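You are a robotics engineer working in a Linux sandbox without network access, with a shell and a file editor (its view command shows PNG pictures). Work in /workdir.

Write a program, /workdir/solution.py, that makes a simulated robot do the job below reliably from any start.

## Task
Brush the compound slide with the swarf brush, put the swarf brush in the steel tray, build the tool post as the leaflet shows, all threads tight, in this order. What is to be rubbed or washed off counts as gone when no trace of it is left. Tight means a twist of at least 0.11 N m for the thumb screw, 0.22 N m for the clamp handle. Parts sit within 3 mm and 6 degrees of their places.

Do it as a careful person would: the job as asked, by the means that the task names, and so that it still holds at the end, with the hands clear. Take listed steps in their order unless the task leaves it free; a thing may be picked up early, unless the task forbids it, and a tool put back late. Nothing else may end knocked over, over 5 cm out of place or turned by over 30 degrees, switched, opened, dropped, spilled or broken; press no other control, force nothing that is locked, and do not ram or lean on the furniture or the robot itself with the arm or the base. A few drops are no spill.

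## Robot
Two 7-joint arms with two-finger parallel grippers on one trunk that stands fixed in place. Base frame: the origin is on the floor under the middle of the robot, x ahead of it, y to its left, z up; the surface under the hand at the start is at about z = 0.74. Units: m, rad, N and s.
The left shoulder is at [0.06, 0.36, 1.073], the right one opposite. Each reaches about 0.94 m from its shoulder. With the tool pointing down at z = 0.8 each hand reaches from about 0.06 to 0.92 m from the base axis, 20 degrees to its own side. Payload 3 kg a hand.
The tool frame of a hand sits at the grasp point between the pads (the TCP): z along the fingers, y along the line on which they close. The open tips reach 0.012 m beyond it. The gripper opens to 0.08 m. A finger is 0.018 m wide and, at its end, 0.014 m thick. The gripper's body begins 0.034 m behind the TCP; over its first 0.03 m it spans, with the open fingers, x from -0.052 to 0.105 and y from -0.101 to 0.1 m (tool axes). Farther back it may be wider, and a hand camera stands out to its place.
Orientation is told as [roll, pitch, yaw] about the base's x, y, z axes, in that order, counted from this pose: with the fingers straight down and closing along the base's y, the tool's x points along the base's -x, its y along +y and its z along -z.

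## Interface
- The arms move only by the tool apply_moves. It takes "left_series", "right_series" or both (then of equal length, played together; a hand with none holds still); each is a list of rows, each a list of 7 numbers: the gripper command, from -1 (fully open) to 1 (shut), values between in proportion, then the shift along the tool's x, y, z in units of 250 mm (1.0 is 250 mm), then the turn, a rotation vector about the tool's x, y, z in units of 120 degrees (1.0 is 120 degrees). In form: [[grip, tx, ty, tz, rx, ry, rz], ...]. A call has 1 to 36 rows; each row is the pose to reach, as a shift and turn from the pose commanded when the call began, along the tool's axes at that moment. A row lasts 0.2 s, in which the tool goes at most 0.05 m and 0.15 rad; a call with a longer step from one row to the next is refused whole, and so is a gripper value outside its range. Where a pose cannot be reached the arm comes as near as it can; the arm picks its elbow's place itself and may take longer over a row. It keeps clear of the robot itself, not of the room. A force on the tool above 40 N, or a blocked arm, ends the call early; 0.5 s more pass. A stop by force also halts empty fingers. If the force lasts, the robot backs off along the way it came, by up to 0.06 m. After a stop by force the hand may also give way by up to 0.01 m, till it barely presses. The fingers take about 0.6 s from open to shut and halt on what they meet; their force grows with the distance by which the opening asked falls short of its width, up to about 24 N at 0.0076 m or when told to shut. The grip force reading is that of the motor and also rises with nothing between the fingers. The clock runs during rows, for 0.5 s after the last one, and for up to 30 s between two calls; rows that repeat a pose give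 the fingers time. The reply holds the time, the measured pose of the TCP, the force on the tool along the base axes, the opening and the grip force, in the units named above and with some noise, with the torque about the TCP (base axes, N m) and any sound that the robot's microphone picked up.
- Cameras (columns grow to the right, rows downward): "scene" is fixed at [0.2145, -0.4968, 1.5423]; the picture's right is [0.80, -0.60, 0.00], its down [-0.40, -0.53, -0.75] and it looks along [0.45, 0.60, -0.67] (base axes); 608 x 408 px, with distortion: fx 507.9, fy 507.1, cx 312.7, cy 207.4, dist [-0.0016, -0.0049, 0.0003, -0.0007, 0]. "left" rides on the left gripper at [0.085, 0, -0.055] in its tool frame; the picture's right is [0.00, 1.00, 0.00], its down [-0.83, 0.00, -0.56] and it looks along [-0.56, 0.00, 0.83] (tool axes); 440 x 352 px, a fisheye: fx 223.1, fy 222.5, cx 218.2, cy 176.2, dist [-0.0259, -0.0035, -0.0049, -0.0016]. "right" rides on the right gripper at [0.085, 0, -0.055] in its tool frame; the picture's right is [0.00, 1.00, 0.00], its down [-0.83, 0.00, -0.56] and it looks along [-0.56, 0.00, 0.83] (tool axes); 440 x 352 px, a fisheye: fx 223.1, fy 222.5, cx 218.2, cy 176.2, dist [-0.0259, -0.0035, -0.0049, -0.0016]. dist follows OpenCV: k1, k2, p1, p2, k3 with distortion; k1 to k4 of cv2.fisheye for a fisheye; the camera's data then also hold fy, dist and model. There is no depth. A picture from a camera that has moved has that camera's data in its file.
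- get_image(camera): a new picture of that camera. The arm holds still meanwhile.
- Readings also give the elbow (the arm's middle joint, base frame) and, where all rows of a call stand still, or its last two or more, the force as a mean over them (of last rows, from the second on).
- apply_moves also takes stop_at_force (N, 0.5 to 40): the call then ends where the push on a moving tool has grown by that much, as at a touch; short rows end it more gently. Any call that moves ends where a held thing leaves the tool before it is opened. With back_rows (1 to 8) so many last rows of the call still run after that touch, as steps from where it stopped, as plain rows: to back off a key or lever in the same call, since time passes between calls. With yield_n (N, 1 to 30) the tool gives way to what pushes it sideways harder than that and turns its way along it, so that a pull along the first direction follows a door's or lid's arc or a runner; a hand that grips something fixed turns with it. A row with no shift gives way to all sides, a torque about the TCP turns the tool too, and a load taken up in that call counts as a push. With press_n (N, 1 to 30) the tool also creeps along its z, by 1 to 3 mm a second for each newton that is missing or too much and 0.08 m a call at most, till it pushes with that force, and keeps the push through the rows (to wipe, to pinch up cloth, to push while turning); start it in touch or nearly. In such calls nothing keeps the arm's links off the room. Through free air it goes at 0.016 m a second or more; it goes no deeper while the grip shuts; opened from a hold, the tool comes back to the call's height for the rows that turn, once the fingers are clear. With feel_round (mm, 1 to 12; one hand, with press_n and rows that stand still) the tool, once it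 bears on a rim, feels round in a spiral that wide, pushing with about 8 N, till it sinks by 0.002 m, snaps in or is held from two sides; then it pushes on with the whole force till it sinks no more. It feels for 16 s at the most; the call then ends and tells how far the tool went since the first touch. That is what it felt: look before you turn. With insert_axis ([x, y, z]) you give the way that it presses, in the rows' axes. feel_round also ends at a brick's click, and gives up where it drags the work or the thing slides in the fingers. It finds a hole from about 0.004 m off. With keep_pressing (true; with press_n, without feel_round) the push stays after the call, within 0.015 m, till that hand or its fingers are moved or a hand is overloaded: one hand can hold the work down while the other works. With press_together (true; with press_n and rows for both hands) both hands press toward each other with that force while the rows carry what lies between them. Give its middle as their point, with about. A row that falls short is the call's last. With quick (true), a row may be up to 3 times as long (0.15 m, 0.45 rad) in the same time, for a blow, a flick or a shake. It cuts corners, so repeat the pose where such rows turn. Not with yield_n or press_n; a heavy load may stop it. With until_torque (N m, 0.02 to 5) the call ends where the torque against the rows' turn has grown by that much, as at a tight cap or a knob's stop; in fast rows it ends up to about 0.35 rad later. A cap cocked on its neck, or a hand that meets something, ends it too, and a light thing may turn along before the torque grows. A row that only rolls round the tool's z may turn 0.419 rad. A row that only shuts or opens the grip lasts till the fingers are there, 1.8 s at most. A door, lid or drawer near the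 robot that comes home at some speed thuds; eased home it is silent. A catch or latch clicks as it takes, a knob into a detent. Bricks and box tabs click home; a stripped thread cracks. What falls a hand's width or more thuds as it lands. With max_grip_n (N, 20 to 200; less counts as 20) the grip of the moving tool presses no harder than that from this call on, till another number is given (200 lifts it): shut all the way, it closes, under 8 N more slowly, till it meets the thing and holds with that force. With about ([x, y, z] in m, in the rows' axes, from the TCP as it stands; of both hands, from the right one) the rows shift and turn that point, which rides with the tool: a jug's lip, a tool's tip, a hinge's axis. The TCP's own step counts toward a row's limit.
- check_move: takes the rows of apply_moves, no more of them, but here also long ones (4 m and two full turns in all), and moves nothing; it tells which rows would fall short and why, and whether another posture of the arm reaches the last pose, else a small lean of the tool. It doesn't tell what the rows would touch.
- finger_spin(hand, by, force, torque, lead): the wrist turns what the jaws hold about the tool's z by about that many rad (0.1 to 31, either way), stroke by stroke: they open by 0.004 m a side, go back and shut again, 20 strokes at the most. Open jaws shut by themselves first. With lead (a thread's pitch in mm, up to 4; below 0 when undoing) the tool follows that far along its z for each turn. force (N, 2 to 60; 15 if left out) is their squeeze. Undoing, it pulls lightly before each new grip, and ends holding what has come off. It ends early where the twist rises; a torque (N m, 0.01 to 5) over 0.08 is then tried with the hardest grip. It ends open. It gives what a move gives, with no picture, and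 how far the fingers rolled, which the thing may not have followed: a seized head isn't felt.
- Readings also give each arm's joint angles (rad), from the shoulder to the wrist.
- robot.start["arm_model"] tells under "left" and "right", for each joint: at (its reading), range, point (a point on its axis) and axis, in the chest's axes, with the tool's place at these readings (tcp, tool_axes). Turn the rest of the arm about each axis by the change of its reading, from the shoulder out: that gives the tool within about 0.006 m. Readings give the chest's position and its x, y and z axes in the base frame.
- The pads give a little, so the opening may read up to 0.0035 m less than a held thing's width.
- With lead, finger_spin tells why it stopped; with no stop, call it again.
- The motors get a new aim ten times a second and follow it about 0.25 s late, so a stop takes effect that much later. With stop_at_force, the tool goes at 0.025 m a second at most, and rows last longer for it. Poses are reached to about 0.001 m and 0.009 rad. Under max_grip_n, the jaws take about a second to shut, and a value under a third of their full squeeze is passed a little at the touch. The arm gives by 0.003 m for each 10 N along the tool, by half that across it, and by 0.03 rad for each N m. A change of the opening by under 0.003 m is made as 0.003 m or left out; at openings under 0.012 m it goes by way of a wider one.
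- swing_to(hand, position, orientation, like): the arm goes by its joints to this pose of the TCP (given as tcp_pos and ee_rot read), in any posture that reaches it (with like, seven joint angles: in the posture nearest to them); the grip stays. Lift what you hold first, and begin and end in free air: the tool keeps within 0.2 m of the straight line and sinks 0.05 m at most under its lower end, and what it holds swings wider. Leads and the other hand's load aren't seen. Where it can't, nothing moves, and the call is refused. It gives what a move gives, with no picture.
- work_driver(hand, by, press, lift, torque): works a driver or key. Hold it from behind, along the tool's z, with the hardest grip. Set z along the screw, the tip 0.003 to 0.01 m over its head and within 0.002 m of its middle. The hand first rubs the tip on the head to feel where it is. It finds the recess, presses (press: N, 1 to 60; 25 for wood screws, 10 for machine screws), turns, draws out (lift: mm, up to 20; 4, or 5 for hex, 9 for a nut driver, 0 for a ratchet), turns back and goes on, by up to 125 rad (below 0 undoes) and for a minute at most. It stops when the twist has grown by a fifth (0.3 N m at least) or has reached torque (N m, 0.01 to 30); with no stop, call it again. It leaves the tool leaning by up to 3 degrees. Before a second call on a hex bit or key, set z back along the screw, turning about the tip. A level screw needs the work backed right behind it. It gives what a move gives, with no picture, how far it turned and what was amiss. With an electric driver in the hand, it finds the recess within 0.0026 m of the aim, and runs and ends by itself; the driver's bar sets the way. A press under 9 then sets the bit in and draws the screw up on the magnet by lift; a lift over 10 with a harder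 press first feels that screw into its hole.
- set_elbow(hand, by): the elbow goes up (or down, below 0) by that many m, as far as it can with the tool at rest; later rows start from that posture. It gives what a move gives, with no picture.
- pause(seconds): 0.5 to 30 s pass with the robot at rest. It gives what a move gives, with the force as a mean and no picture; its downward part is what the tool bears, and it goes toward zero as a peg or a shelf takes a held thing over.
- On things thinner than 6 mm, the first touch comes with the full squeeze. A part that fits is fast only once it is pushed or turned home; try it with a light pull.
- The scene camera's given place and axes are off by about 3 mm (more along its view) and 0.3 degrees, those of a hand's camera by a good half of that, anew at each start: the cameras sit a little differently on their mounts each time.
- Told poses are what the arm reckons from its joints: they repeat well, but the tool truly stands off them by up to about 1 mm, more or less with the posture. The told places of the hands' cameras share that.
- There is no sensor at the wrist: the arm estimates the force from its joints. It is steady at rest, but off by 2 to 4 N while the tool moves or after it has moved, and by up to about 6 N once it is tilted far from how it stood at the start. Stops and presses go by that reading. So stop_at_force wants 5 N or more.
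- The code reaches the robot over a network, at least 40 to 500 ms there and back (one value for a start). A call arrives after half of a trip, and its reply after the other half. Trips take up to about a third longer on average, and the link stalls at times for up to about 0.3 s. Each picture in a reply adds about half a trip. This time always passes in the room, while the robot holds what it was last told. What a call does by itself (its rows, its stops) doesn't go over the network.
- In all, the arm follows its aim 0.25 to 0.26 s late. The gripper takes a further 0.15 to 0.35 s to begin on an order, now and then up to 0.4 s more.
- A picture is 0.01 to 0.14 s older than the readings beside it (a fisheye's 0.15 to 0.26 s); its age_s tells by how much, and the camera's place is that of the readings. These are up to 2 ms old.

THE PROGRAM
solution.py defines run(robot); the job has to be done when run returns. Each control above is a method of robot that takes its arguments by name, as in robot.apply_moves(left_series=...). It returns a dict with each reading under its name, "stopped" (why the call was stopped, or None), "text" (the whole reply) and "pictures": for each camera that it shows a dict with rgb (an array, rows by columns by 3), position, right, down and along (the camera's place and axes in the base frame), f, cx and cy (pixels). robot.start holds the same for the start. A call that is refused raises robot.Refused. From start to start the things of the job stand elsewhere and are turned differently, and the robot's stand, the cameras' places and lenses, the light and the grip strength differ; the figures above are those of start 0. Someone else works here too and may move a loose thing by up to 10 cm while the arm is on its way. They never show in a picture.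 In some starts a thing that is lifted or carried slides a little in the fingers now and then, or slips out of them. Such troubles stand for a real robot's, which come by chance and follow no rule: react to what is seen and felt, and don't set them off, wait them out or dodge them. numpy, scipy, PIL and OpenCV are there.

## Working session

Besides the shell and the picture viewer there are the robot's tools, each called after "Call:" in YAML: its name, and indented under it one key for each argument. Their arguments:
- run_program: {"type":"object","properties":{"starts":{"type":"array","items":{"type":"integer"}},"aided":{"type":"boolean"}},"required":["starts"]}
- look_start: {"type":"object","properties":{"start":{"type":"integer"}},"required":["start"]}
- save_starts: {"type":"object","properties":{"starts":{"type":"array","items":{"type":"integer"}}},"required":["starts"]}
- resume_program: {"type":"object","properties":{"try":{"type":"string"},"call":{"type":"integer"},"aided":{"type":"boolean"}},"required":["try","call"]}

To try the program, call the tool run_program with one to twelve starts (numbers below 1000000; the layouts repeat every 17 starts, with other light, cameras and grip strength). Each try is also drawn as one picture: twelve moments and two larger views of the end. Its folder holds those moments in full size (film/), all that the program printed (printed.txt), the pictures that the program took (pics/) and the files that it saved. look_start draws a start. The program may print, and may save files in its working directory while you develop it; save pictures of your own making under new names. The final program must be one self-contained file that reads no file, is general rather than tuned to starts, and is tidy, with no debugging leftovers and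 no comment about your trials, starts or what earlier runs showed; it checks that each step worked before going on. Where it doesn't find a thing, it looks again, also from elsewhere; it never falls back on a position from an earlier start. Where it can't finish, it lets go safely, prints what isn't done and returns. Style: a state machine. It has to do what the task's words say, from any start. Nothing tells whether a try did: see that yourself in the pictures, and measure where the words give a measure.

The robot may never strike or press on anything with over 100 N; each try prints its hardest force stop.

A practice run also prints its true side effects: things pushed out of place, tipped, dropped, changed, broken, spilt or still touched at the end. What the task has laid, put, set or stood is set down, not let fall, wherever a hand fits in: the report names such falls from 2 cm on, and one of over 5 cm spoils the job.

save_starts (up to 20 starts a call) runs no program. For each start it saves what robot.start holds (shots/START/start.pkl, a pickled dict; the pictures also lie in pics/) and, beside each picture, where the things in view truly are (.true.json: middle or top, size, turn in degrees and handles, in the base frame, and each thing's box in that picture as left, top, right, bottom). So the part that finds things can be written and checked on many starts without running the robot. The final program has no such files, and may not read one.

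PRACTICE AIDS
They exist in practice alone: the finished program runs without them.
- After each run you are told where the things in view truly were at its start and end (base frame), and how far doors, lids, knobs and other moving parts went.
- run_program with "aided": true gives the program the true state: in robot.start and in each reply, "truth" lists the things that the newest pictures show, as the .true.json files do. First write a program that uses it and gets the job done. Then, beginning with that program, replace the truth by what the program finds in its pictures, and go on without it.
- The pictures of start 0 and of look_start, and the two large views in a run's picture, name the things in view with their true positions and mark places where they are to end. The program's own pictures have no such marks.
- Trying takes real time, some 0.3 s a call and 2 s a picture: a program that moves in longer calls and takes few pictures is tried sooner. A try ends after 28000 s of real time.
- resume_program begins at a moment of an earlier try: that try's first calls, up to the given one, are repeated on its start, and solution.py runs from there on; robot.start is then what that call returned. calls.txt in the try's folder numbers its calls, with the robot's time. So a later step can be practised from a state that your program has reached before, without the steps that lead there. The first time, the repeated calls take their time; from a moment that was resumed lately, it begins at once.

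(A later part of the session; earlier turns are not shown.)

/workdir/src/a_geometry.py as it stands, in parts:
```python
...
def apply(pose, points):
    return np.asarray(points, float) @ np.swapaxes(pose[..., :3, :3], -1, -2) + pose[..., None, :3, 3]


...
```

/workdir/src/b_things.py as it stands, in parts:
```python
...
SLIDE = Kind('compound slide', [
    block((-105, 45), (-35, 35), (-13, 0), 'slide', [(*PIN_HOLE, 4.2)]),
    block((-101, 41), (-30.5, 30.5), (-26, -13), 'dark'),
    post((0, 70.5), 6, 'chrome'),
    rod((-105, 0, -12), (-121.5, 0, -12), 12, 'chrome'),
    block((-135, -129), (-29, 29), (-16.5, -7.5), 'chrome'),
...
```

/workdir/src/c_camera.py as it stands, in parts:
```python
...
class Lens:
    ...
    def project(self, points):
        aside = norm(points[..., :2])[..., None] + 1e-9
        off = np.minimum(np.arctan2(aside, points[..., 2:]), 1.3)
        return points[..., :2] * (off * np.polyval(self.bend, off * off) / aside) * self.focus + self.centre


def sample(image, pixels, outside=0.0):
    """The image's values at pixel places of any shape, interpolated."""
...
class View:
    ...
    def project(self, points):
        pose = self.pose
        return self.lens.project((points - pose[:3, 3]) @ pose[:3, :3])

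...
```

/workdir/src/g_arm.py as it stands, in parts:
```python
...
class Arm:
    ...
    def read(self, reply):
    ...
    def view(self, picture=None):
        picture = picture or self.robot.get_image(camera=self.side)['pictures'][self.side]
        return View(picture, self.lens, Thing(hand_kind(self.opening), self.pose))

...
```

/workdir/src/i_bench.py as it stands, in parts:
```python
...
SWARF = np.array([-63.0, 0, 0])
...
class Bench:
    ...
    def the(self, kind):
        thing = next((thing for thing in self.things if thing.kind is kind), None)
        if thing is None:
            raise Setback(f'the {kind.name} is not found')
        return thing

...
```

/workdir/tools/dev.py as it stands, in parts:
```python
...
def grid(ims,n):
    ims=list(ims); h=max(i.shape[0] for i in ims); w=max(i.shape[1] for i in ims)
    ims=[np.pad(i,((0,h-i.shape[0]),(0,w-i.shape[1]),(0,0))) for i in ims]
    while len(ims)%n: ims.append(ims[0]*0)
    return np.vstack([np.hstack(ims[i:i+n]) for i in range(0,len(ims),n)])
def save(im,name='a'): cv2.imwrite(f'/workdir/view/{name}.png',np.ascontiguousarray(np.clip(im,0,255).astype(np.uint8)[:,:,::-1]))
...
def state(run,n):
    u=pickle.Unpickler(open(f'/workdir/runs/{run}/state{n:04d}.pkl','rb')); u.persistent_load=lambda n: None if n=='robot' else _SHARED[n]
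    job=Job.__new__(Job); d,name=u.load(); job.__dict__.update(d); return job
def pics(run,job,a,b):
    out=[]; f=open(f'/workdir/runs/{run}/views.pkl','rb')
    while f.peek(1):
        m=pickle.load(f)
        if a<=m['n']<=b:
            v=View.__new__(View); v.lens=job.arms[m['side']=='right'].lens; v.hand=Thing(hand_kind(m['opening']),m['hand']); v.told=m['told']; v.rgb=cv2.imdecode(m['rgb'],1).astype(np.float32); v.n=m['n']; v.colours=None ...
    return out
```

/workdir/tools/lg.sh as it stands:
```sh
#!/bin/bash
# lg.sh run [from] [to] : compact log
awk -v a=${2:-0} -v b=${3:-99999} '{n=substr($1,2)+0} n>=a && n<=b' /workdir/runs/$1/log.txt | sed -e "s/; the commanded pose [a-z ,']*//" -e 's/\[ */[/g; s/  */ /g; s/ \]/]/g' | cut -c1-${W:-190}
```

View /workdir/runs/027_start1/sw.png

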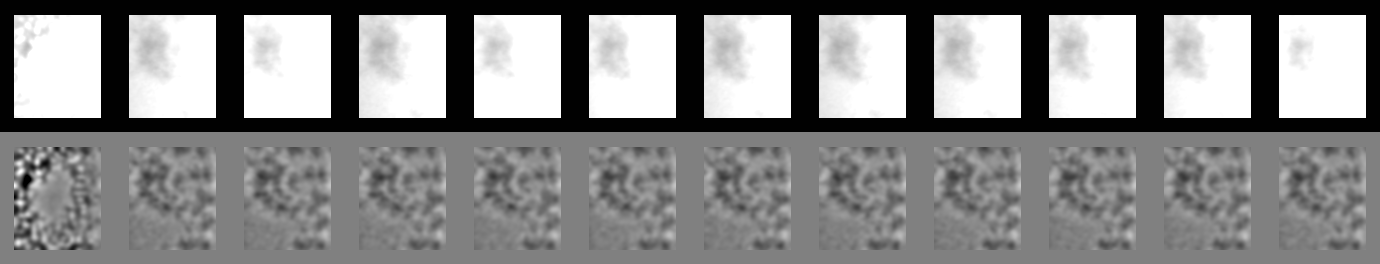

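```bash
cd /workdir; ls runs/027_start1 | head -60; ls runs/027_start1/pics | head -80; cat tools/dev.py; cat tools/hooks.py
```

```text
calls.txt
film
film.png
log.txt
pics
printed.txt
solution.py
state0000.pkl
state0031.pkl
state0053.pkl
state0126.pkl
state0134.pkl
state0164.pkl
state0204.pkl
state0206.pkl
state0236.pkl
state0238.pkl
state0269.pkl
state0271.pkl
state0302.pkl
state0304.pkl
state0335.pkl
state0337.pkl
sw.png
v0040_confirm_screw_0.png
v0048_hold_screw_1.png
v0051_hold_screw_2.png
v0060_confirm_brush_3.png
v0068_confirm_slide_5.png
v0068_hold_brush_4.png
v0070_confirm_slide_7.png
v0070_hold_brush_6.png
v0077_confirm_slide_9.png
v0077_hold_brush_8.png
v0084_confirm_slide_11.png
v0084_hold_brush_10.png
v0091_confirm_slide_13.png
v0091_hold_brush_12.png
v0098_confirm_slide_15.png
v0098_hold_brush_14.png
v0105_confirm_slide_17.png
v0105_hold_brush_16.png
v0112_confirm_slide_19.png
v0112_hold_brush_18.png
v0119_confirm_slide_21.png
v0119_hold_brush_20.png
v0126_confirm_slide_23.png
v0126_hold_brush_22.png
v0130_hold_brush_24.png
v0164_confirm_brush_27.png
v0164_confirm_collar_33.png
v0164_confirm_handle_31.png
v0164_confirm_pin_39.png
v0164_confirm_screw_35.png
v0164_confirm_screw_36.png
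v0164_confirm_screw_37.png
v0164_confirm_screw_38.png
v0164_confirm_sleeve_32.png
v0164_confirm_slide_26.png
v0164_confirm_tool_28.png
000_left.json
000_left.png
000_right.json
000_right.png
000_scene.json
000_scene.png
005_left.json
005_left.png
008_left.json
008_left.png
010_left.json
010_left.png
014_left.json
014_left.png
017_left.json
017_left.png
019_left.json
019_left.png
026_right.json
026_right.png
028_right.json
028_right.png
031_right.json
031_right.png
035_right.json
035_right.png
038_right.json
038_right.png
040_right.json
040_right.png
047_left.json
047_left.png
049_left.json
049_left.png
052_left.json
052_left.png
062_left.json
062_left.png
066_left.json
066_left.png
073_left.json
073_left.png
075_left.json
075_left.png
077_left.json
077_left.png
087_left.json
087_left.png
090_left.json
090_left.png
098_left.json
098_left.png
107_left.json
107_left.png
116_left.json
116_left.png
124_left.json
124_left.png
133_left.json
133_left.png
141_left.json
141_left.png
149_left.json
149_left.png
157_left.json
157_left.png
161_left.json
161_left.png
169_left.json
169_left.png
171_left.json
171_left.png
173_left.json
173_left.png
177_left.json
177_left.png
179_left.json
179_left.png
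181_left.json
181_left.png
import sys,glob,pickle,json,time,os
exec(''.join(open(f).read() for f in sorted(glob.glob('/workdir/src/[a-y]_*.py'))))
np.set_printoptions(precision=2,suppress=True,linewidth=170)
def grid(ims,n):
    ims=list(ims); h=max(i.shape[0] for i in ims); w=max(i.shape[1] for i in ims)
    ims=[np.pad(i,((0,h-i.shape[0]),(0,w-i.shape[1]),(0,0))) for i in ims]
    while len(ims)%n: ims.append(ims[0]*0)
    return np.vstack([np.hstack(ims[i:i+n]) for i in range(0,len(ims),n)])
def save(im,name='a'): cv2.imwrite(f'/workdir/view/{name}.png',np.ascontiguousarray(np.clip(im,0,255).astype(np.uint8)[:,:,::-1]))
CAM=np.eye(4); CAM[:3,3]=85,0,-55; _a=np.radians(34.2); CAM[:3,:3]=np.array([[0,1,0],[-np.cos(_a),0,-np.sin(_a)],[-np.sin(_a),0,np.cos(_a)]]).T
def mkview(p,lens,opening=80):
    v=View(p,lens,None); v.hand=Thing(hand_kind(opening),v.told@inv(CAM)); v.raw=p['rgb']; return v
def loadpic(f):
    p=json.load(open(f.replace('.png','.json'))); p['rgb']=cv2.imread(f)[:,:,::-1].copy(); return p
def survey(L):
    yc,d=pickle.load(open(f'/workdir/data/L{L}.pkl','rb'))
    lenses={s:Lens(p) for s,p,t in d[:2]}
    truth={}
    for s,p,t in d:
        for x in (t['things'] if isinstance(t,dict) else t):
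            if 'centre' in x: truth[(x['name'],tuple(np.round(x['centre'],2)))]=x
    return yc*1000,lenses,[mkview(p,lenses[s]) for s,p,t in d],list(truth.values())
def overlay(v,things,scene=None,centre=None,half=40,scale=4,edges=False):
    scene=things if scene is None else scene
    if centre is None: x0,y0,w,h=0,0,440,352
    else:
        c=v.project(np.array(centre,float)); x0,y0=int(c[0])-half,int(c[1])-half; w=h=2*half
    M=np.array([[scale,0,-x0*scale+scale/2-.5],[0,scale,-y0*scale+scale/2-.5]],float)
    im=cv2.warpAffine(getattr(v,'raw',v.rgb).astype(np.uint8),M,(int(w*scale),int(h*scale)),flags=cv2.INTER_CUBIC)
    for t in things:
        if t is v.hand:
            P=np.concatenate([s.creases(2)[:,0] for s in t.shapes()])
        else: P=find_edges(v,t,scene,2).points
        for u in v.project(P)@M[:,:2].T+M[:,2]: cv2.circle(im,(int(u[0]*8),int(u[1]*8)),8 if scale>2 else 4,(0,255,255),-1,cv2.LINE_AA,3)
    return im
from scipy.spatial import cKDTree
def shapefit(build,p,cases,reach=3,sigma=1.5,pose_slack=None):
    """one GN step on the dict of params p; cases = [(thing, views, scene)]; poses are marginalised"""
    names=list(p); K=build(p); Ks=[build({**p,n:p[n]+1e-3}) for n in names]
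    H=np.eye(len(names))/sigma**2; b=np.zeros(len(names))
    for thing,views,scene in cases:
        thing.kind=K; A=[];E=[]
        for v in views:
            e=find_edges(v,thing,scene,reach)
            if not len(e.points): continue
            o=thing.outline(v.eye)[:,0]; idx=cKDTree(o).query(e.points)[1]; J=[]
            for k in Ks:
                o2=Thing(k,thing.pose).outline(v.eye)[:,0]
                J.append(np.sum((o2-o)[idx]*e.slopes,1)/1e-3 if len(o2)==len(o) else np.zeros(len(idx)))
            J=np.array(J).T; J[np.abs(J)>20]=0
            A.append(np.c_[J,e.slopes,np.cross(e.points-thing.place,e.slopes)]); E.append(e)
        if not A: continue
        A=np.concatenate(A); e=Edges(*(np.concatenate([getattr(x,n) for x in E]) for n in Edges.__annotations__))
        t,s=e.match(np.zeros(len(A)),reach*0.45); W=A.T*s/4; h=W@A; g=W@t; n=len(names)
        h[n:,n:]+=np.diag(1/(LEVEL if pose_slack is None else pose_slack)**2); S=h[:n,n:]@inv(h[n:,n:]); H+=h[:n,:n]-S@h[n:,:n]; b+=g[:n]-S@g[n:]
    d=np.linalg.solve(H,b); return {n:p[n]+x for n,x in zip(names,d)},np.sqrt(np.diag(inv(H)))
def show(p): print({k:round(float(v),1) for k,v in p.items()})
def staged(L):
    yc,lenses,views,truth=survey(L)
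    slide=Thing(SLIDE,shift(770,yc+20,781)@turn('z',90) if L!=6 else shift(834,yc+17,781)@turn('z',35))
    oth=[Thing(TRAY,shift(745,yc+322,755)),Thing(BRUSH,shift(660,yc+155,768)@turn('z',-90)),Thing(BLUE_TOOL,shift(780,yc+232,768)),Thing(RED_TOOL,shift(785,yc-200,768)@turn('z',180)),Thing(WASHER,shift(660,yc-258,764))]
    if L not in(7,11,13,15): oth.append(Thing(HANDLE,shift(767,yc-275,773)))
    board=Thing(BOARD,shift(745,yc,755))
    fit({board:LEVEL,slide:LEVEL,**{l:MOUNT*1.5 for l in lenses.values()}},views,oth,(8,5,3,2))
    return yc,lenses,views,truth,board,slide,oth
NAMES={'steel tray':'tray','blue turning tool':'blue tool','red turning tool':'red tool'}
MID={'thumb screw':(0,0,-15),'compound slide':(-60,0,22.3),'tray':(0,0,9),'swarf brush':(-30,0,0),'blue tool':(3,0,0),'red tool':(3,0,0),'clamp handle':(33,0,9)}
def compare(t,truth):
    c=point_in(t.pose,MID.get(t.kind.name,(0,0,0))); best=None
    for x in truth:
        if NAMES.get(x['name'],x['name'])==t.kind.name and 'centre' in x:
            e=c-np.array(x['centre'])*1000
            if best is None or norm(e)<norm(best[0]): best=(e,angle_between(t.pose[:3,2],UP)-x['tilt'],x)
    return best

def overview(L):
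    s=pickle.load(open(f'/workdir/shots/{L}/start.pkl','rb'))
    vs=[mkview(s['pictures'][k],Lens(s['pictures'][k])) for k in('left','right')]
    pose,c=best_rectangle(vs,(1,1,-2),block((-140,140),(-360,285),(-15,0),'board'),spread_over(range(600,900,14),range(-350,350,14),755,range(-16,17,4)))
    board=Thing(BOARD,pose); o=fit({board:LEVEL,**{v.lens:MOUNT for v in vs}},vs,[],(10,6,3))
    pose,c2=best_rectangle(vs,(0,0,1),LEAFLET.shapes[0],board.pose@spread_over(range(150,300,12),range(-300,300,12),-15,range(-20,21,4)))
    lf=Thing(LEAFLET,pose); o2=fit({lf:LEVEL*2},vs,[board],(10,6,3))
    return board,lf
KINDS={k.name:k for k in (TABLE,LEAFLET,BOARD,TRAY,SLIDE,BRUSH,PIN,SLEEVE,TURRET,RED_TOOL,BLUE_TOOL,SCREW,WASHER,COLLAR,HANDLE)}
def loaded(L):
    yc,lenses,views,truth=survey(L); ths,lp=pickle.load(open('/workdir/data/found.pkl','rb'))[L]
    for k in lp: lenses[k].pose=lp[k]
    return views,truth,[Thing(KINDS[n],p) for n,p in ths]
def near(views,c,n): 
    vs=[v for v in views if v.shows(np.array([c]),[])[0]]
    return sorted(vs,key=lambda v:norm(v.eye-c))[:n]
def label(im,t):
    im=np.ascontiguousarray(im); cv2.putText(im,str(t),(2,14),0,0.45,(255,255,255),1); return im
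def trace(*a): 
    if TRACE: print(*[np.round(x,2) if isinstance(x,(np.ndarray,float)) else x for x in a])
TRACE=True
class FakeRobot:
    def __init__(s,L): s.start=pickle.load(open(f'/workdir/shots/{L}/start.pkl','rb'))
def bench_of(L):
    views,truth,sc=loaded(L); b=Bench(sc[0],sc[2]); b.things=sc[3:]; r=FakeRobot(L)
    return b,[Arm(r,'left'),Arm(r,'right')]
def offered(*a): pass
def seen(*a): pass
def swarfed(*a): pass
def notes(t): return t
import builtins; builtins._G=globals()
_SHARED = {f'k{k.name}': k for k in globals().copy().values() if isinstance(k, Kind)} | {f's{i}': s for i, s in enumerate(SEATS)}
def state(run,n):
    u=pickle.Unpickler(open(f'/workdir/runs/{run}/state{n:04d}.pkl','rb')); u.persistent_load=lambda n: None if n=='robot' else _SHARED[n]
    job=Job.__new__(Job); d,name=u.load(); job.__dict__.update(d); return job
def pics(run,job,a,b):
    out=[]; f=open(f'/workdir/runs/{run}/views.pkl','rb')
    while f.peek(1):
        m=pickle.load(f)
        if a<=m['n']<=b:
            v=View.__new__(View); v.lens=job.arms[m['side']=='right'].lens; v.hand=Thing(hand_kind(m['opening']),m['hand']); v.told=m['told']; v.rgb=cv2.imdecode(m['rgb'],1).astype(np.float32); v.n=m['n']; v.colours=None; v.m=m; out.append(v)
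    return out


# ================= development hooks (not part of the final program)
import pickle, time, os, sys, traceback
np.set_printoptions(precision=2, suppress=True, linewidth=200)
_log = open('log.txt', 'w'); _D = dict(n=0, t=0.0, truth=[], seen=0, t0=time.time())
def trace(*a):
    print(f"[{_D['n']} {_D['t']:.0f}s]", *[np.round(x, 2) if isinstance(x, (np.ndarray, float)) else x for x in a], file=_log, flush=True)
def offered(*a): pass
_SW = []
def swarfed(light, band):
    _SW.append(np.vstack([np.exp(light) * 1.5, 128 + band * 900]).clip(0, 255).astype(np.uint8)); cv2.imwrite('sw.png', np.hstack(_SW))
def notes(text): return ' | '.join(l for l in text.split('\n') if not l.startswith(('left_', 'right_', 'chest', 'time')) and 'joints allow' not in l)[:300]
_NAMES = {'steel tray': 'tray', 'blue turning tool': 'blue tool', 'red turning tool': 'red tool'}
_MID = {'thumb screw': (0, 0, -15), 'compound slide': (-60, 0, 22.3), 'tray': (0, 0, 9), 'swarf brush': (-30, 0, 0), 'blue tool': (3, 0, 0), 'red tool': (3, 0, 0), 'clamp handle': (33, 0, 9)}
def _true(t):
    c = point_in(t.pose, _MID.get(t.kind.name, (0, 0, 0))); best = None
    for x in _D['truth']:
        if _NAMES.get(x['name'], x['name']) == t.kind.name and 'centre' in x:
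            e = c - np.array(x['centre']) * 1000
            if best is None or norm(e) < norm(best[0]): best = (e, x)
    return '' if best is None else f"err {best[0].round(1)} tilt {angle_between(t.pose[:3, 2], UP):.0f}/{best[1].get('tilt')} yaw {heading(t.pose):.0f}/{best[1].get('yaw')} z {best[1]['centre'][2]} {best[1].get('now', '')}"
def truth_of(arm, t): return ''
def seen(tag, views, things, scene):
    ims = []
    for v in views[:4]:
        c = v.project(things[0].place); half = int(np.clip(things[0].kind.radius * 1.3 * 223 / norm(v.eye - things[0].place), 40, 130)); s = 160 / half
        M = np.array([[s, 0, -(c[0] - half) * s], [0, s, -(c[1] - half) * s]])
        im = cv2.warpAffine(v.rgb.astype(np.uint8), M, (320, 320), flags=cv2.INTER_CUBIC)
        for t in things:
            for u in v.project(find_edges(v, t, scene + things, 2).points) @ M[:, :2].T + M[:, 2]: cv2.circle(im, (int(u[0] * 8), int(u[1] * 8)), 6, (0, 255, 255), -1, cv2.LINE_AA, 3)
        ims.append(im)
    cv2.imwrite(f"v{_D['n']:04d}_{tag}_{things[0].kind.name.split()[-1]}_{_D['seen']}.png", np.hstack(ims)[:, :, ::-1]); _D['seen'] += 1
    if _D['truth']: trace('     truth', things[0].kind.name, _true(things[0]))
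_view = Arm.view; _meta = open('views.pkl', 'wb')
def _logged_view(arm, picture=None):
    v = _view(arm, picture)
    pickle.dump(dict(n=_D['n'], side=arm.side, told=v.told, rgb=cv2.imencode('.png', v.rgb.round().astype(np.uint8))[1], hand=arm.pose, opening=arm.opening, hold=arm.hold, load=arm.load and arm.load.kind.name, lens=arm.lens.pose, truth=_D['truth']), _meta); _meta.flush()
    return v
Arm.view = _logged_view
class _Spy:
    def __init__(s, robot): s.robot, s.start, s.Refused = robot, robot.start, robot.Refused
    def __getattr__(s, name):
        def call(**k):
            _D['n'] += 1
            r = getattr(s.robot, name)(**k); _D['t'] = r.get('time', _D['t']) or _D['t']
            if name == 'get_image' and r.get('truth'): _D['truth'] = r['truth']['things'] if isinstance(r['truth'], dict) else r['truth']
            if name != 'get_image' and (any(w in r['text'] for w in ('out of reach', 'other arm', 'sound', 'heard', 'microphone')) or r['stopped'] and 'stop_at_force' not in k and 'feel_round' not in k): trace('   !!', r['stopped'], notes(r['text']))
            return r
        return call
_SHARED = {f'k{k.name}': k for k in globals().copy().values() if isinstance(k, Kind)} | {f's{i}': s for i, s in enumerate(SEATS)}
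class _P(pickle.Pickler):
    def persistent_id(s, o):
        if isinstance(o, _Spy): return 'robot'
        return next((n for n, x in _SHARED.items() if x is o), None) if isinstance(o, (Kind, Seat)) else None
    def reducer_override(s, o):
        if isinstance(o, type) and o.__name__ in globals() and globals()[o.__name__] is o and o.__module__ == __name__: return eval, (f'__import__("builtins")._G["{o.__name__}"]',)
        return NotImplemented
import builtins; builtins._G = globals()
def enter(job, state):
    trace('====', state.name, (job.open_seat().kind.name if job.bench and job.open_seat() else ''), f"real {time.time() - _D['t0']:.0f}s")
    with open(f"state{_D['n']:04d}.pkl", 'wb') as f: _P(f).dump((job.__dict__, state.name))
def run(robot):
    spy = _Spy(robot)
    try:
        if RESUME:
            u = pickle.Unpickler(open(RESUME, 'rb')); u.persistent_load = lambda n: spy if n == 'robot' else _SHARED[n]
            job = Job.__new__(Job); d, name = u.load(); job.__dict__.update(d); _D['n'] = int(RESUME[-8:-4])
            job.orient = lambda: State[name]; globals().get('experiment', Job.run)(job)
        else: Job(spy).run()
    except Exception:
        trace(traceback.format_exc()); raise
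    trace('END', f"real {time.time() - _D['t0']:.0f}s")
```

```bash
cd /workdir; export OMP_NUM_THREADS=1 OPENBLAS_NUM_THREADS=1; cat > /tmp/s1.py <<'E'
exec(open('/workdir/tools/dev.py').read())
ims=[]
for run in ('027_start1','027_start0','027_start3','027_start5'):
    import re
    ns=[int(l[1:].split()[0]) for l in open(f'/workdir/runs/{run}/log.txt') if 'swarf left' in l]
    st=sorted(int(f[-8:-4]) for f in glob.glob(f'/workdir/runs/{run}/state*.pkl'))
    job=state(run,[s for s in st if s>=ns[0]][0])
    vs=pics(run,job,ns[0]-8,ns[min(len(ns)-1,2)])
    slide=job.bench.the(SLIDE)
    row=[]
    for v in [vs[0],vs[-3] if len(vs)>3 else vs[1],vs[-1]]:
        xs,ys=np.mgrid[-50:70:0.25,-45:45:0.25]
        P=apply(slide.pose,SWARF+np.dstack([xs,ys,0*xs]))
        row.append(sample(v.rgb,v.project(P)))
    print(run,ns,[v.n for v in vs])
    ims+=row
save(grid([i.transpose(1,0,2) for i in ims],3))
E
python3 /tmp/s1.py
```

```text
027_start1 [77, 84, 91, 98, 105, 112, 119, 126, 188, 195, 202] [70, 77, 84, 91]
027_start0 [77, 84] [70, 77, 84]
027_start3 [57, 64] [50, 57, 64]
027_start5 [97, 104] [90, 97, 104]
```

View /workdir/view/a.png

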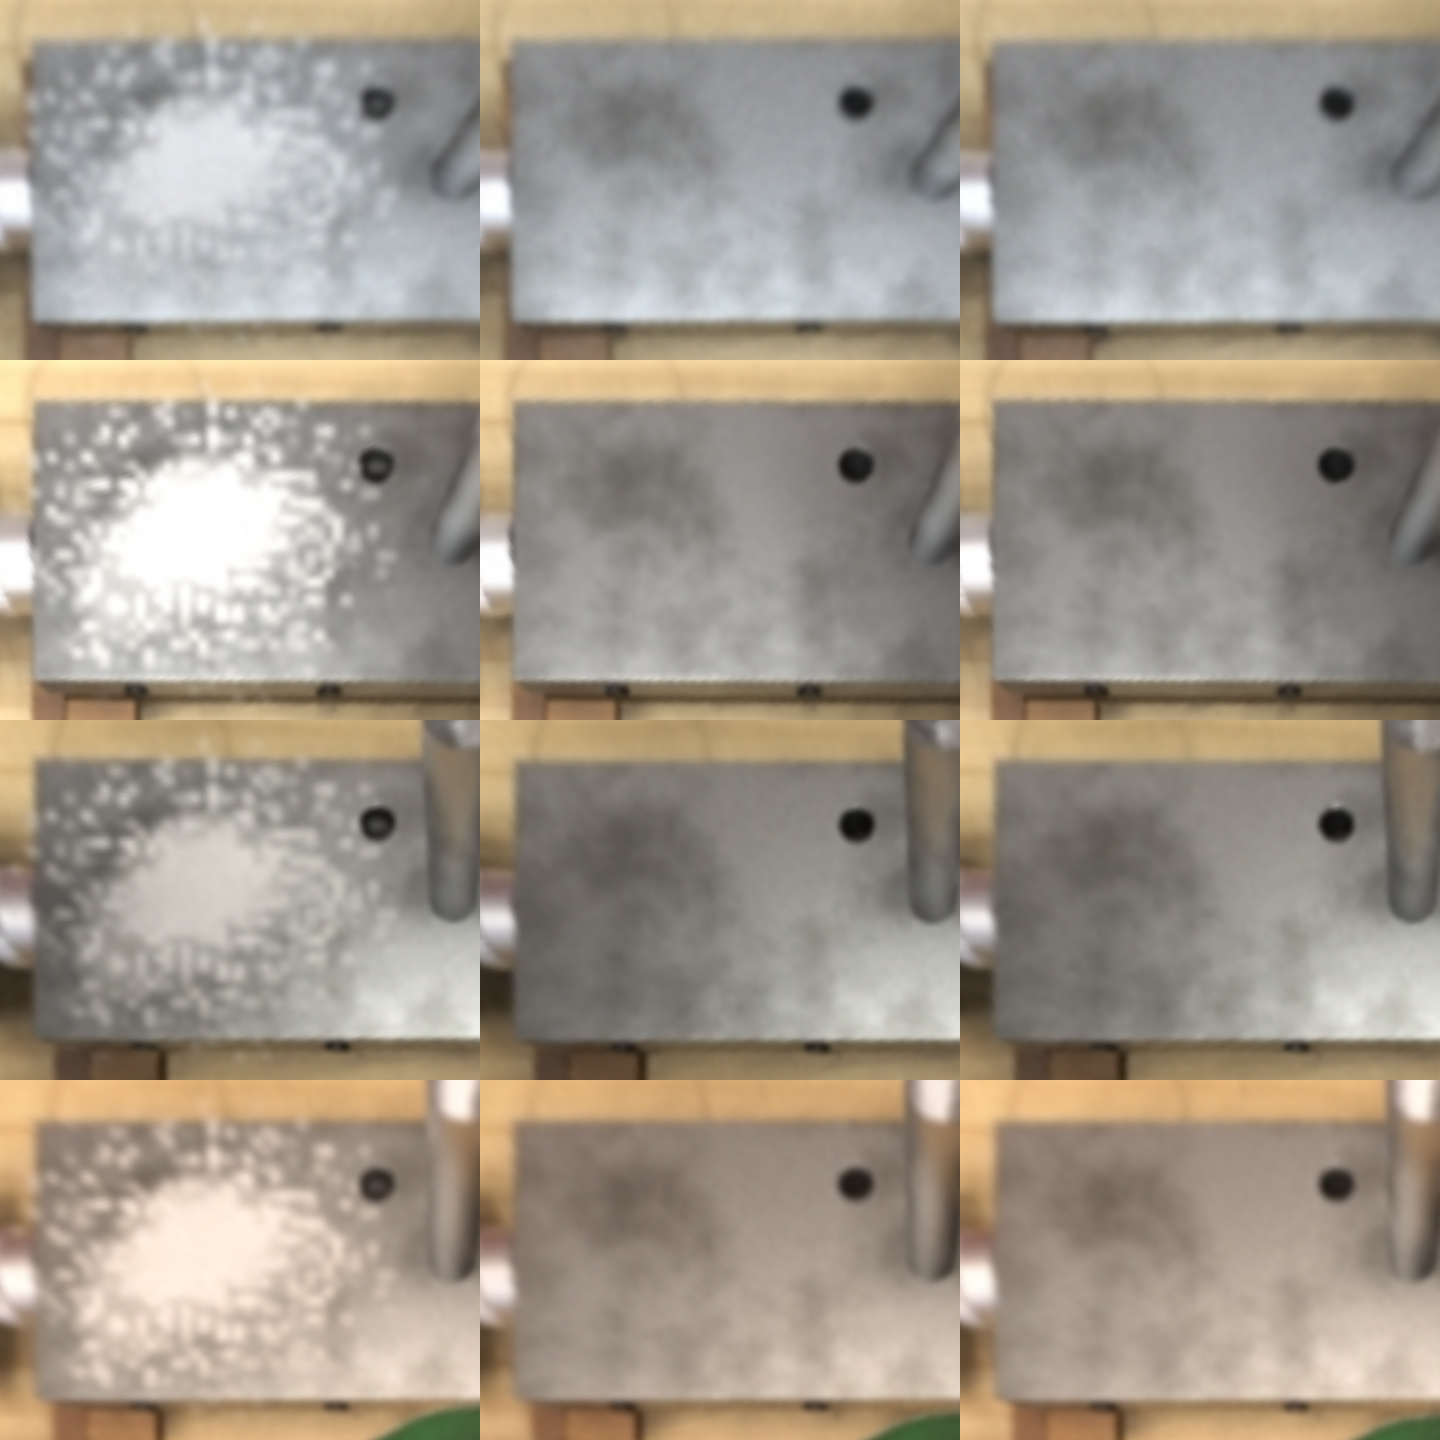

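```bash
cd /workdir; export OMP_NUM_THREADS=1 OPENBLAS_NUM_THREADS=1; cat > /tmp/s2.py <<'E'
exec(open('/workdir/tools/dev.py').read())
TRACE=False
def grain(slide,view,ws):
    xs, ys = np.mgrid[-46:46:0.7, -40:40:0.7]
    points = apply(slide.pose, SWARF + np.dstack([xs, ys, 0 * xs]))
    pixels = view.project(points)
    inside = (np.abs(xs) < 36) & (np.abs(ys) < 30.5)
    light = np.log(sample(view.rgb, pixels).mean(2) + 10) * inside
    fine, coarse = (ndimage.gaussian_filter(light, width) / (ndimage.gaussian_filter(1.0 * inside, width) + 1e-6) for width in ws)
    return (fine - coarse) * inside
def shares(first,now):
    quarters = [(xs, ys) for xs in (slice(66), slice(66, None)) for ys in (slice(57), slice(57, None))]
    return np.array([(first * now)[part].sum() / (first * first)[part].sum() for part in quarters])
for run in ('027_start1','027_start0','027_start3','027_start5'):
    ns=[int(l[1:].split()[0]) for l in open(f'/workdir/runs/{run}/log.txt') if 'swarf left' in l]
    st=sorted(int(f[-8:-4]) for f in glob.glob(f'/workdir/runs/{run}/state*.pkl'))
    job=state(run,[s for s in st if s>=ns[0]][0])
    vs=pics(run,job,ns[0]-8,ns[min(len(ns)-1,2)])
    slide=job.bench.the(SLIDE)
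    for ws in ((1.5,6),(1,3),(0.8,2),(1.2,2.2)):
        g=[grain(slide,v,ws) for v in vs]
        print(run,ws,*[shares(g[0],x) for x in g[1:]],'rms',g[0][g[0]!=0].std().round(4),g[1][g[0]!=0].std().round(4))
E
python3 /tmp/s2.py; W=200 tools/lg.sh 027_start1 179 | grep -v '\] truth' | grep -v 'confirm' | head -60
```

```text
027_start1 (1.5, 6) [ 0.05  0.43 -0.02  0.41] [ 0.05  0.44 -0.02  0.38] [ 0.03  0.42 -0.01  0.42] rms 0.0393 0.0219
027_start1 (1, 3) [ 0.01  0.15 -0.01  0.2 ] [ 0.01  0.17 -0.02  0.16] [ 0.02  0.15 -0.01  0.19] rms 0.0259 0.0108
027_start1 (0.8, 2) [-0.01  0.07 -0.    0.16] [ 0.    0.1  -0.02  0.11] [0.02 0.07 0.   0.14] rms 0.0168 0.0065
027_start1 (1.2, 2.2) [-0.    0.1  -0.    0.18] [ 0.01  0.12 -0.02  0.13] [ 0.02  0.1  -0.    0.15] rms 0.0142 0.0056
027_start0 (1.5, 6) [0.   0.17 0.03 0.22] [0.01 0.17 0.03 0.21] rms 0.0616 0.0244
027_start0 (1, 3) [-0.01  0.04  0.    0.08] [-0.    0.05  0.01  0.07] rms 0.0461 0.012
027_start0 (0.8, 2) [-0.01  0.02  0.    0.06] [-0.    0.03  0.01  0.05] rms 0.0323 0.0073
027_start0 (1.2, 2.2) [-0.01  0.03  0.    0.06] [-0.    0.04  0.01  0.06] rms 0.0261 0.0062
027_start3 (1.5, 6) [-0.    0.11 -0.01  0.17] [-0.    0.12 -0.01  0.16] rms 0.0572 0.0229
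027_start3 (1, 3) [-0.01  0.03  0.    0.1 ] [-0.01  0.04 -0.    0.08] rms 0.0417 0.012
027_start3 (0.8, 2) [-0.    0.01  0.01  0.08] [-0.01  0.02  0.    0.07] rms 0.0286 0.0075
027_start3 (1.2, 2.2) [-0.01  0.02  0.01  0.09] [-0.01  0.03 -0.    0.07] rms 0.0234 0.0063
027_start5 (1.5, 6) [0.02 0.17 0.   0.21] [0.01 0.17 0.   0.21] rms 0.0518 0.0215
027_start5 (1, 3) [0.01 0.06 0.   0.1 ] [ 0.01  0.05 -0.    0.1 ] rms 0.0357 0.0107
027_start5 (0.8, 2) [0.01 0.04 0.01 0.08] [0.01 0.03 0.   0.08] rms 0.0238 0.0064
027_start5 (1.2, 2.2) [0.01 0.04 0.01 0.09] [ 0.01  0.03 -0.    0.09] rms 0.0198 0.0055
[179 489s] drop goal 0.34 [688.28 72.73 822.14] tilt 24.99 run 0 lift 0
[181 493s] hold swarf brush kept 0.21 slid 0.27 [0.14 -1.87 0.06] opening 17.0
[181 493s] drop goal 0.38 [689.93 72.72 822.14] tilt 24.85 run 0 lift 0
[188 515s] hold swarf brush kept 0.11 slid 0.35 [0.82 -1.49 3.24] SLID opening 17.0
[188 515s] swarf left [0.04 0.44 -0.01 0.42] [2193, 2244, 2236, 2288]
[188 515s] drop goal 0.33 [692.29 93.62 822.16] tilt 21.75 run 0 lift 0
[195 539s] hold swarf brush kept 0.16 slid 0.32 [1.11 -1.65 3.06] SLID opening 17.0
[195 539s] swarf left [0.03 0.44 -0.01 0.44] [2193, 2244, 2236, 2288]
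[195 539s] drop goal 0.33 [692.34 93.6 822.16] tilt 21.93 run 0 lift 0
[202 562s] hold swarf brush kept 0.28 slid 0.4 [0.7 -2.01 0.99] opening 16.8
[202 562s] swarf left [0.04 0.43 -0.01 0.43] [2193, 2244, 2236, 2288]
[202 562s] drop goal 0.5 [692.3 93.68 822.16] tilt 25.1 run 0 lift 0
[204 569s] !! stopped in row 4 (left hand): the held thing left the tool4 (left hand): the held thing left the tool; the commanded pose is now the measured one
[204 569s] SETBACK the left arm was held up: stopped in row 4 (left hand): the held thing left the tool
[204 569s] ==== RECOVER index pin real 740s
[206 573s] ==== SURVEY index pin real 742s
[236 634s] found 14 missing ['swarf brush']
[236 634s] ==== BRUSH index pin real 795s
[236 634s] SETBACK the swarf brush is not found
[236 634s] ==== RECOVER index pin real 795s
[238 649s] ==== SURVEY index pin real 803s
[269 714s] found 15 missing []
[269 714s] ==== BRUSH index pin real 854s
[269 714s] SETBACK no way is found to bring the swarf brush to its place
[269 714s] ==== RECOVER index pin real 855s
[271 726s] ==== SURVEY index pin real 861s
[302 791s] found 15 missing []
[302 791s] ==== BRUSH index pin real 913s
[302 791s] SETBACK no way is found to bring the swarf brush to its place
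[302 791s] ==== RECOVER index pin real 914s
[304 803s] ==== SURVEY index pin real 920s
[335 869s] found 15 missing []
[335 869s] ==== BRUSH index pin real 972s
[335 869s] SETBACK no way is found to bring the swarf brush to its place
[335 869s] ==== RECOVER index pin real 973s
[337 880s] ==== FINISH index pin real 979s
[339 888s] END real 984s
```

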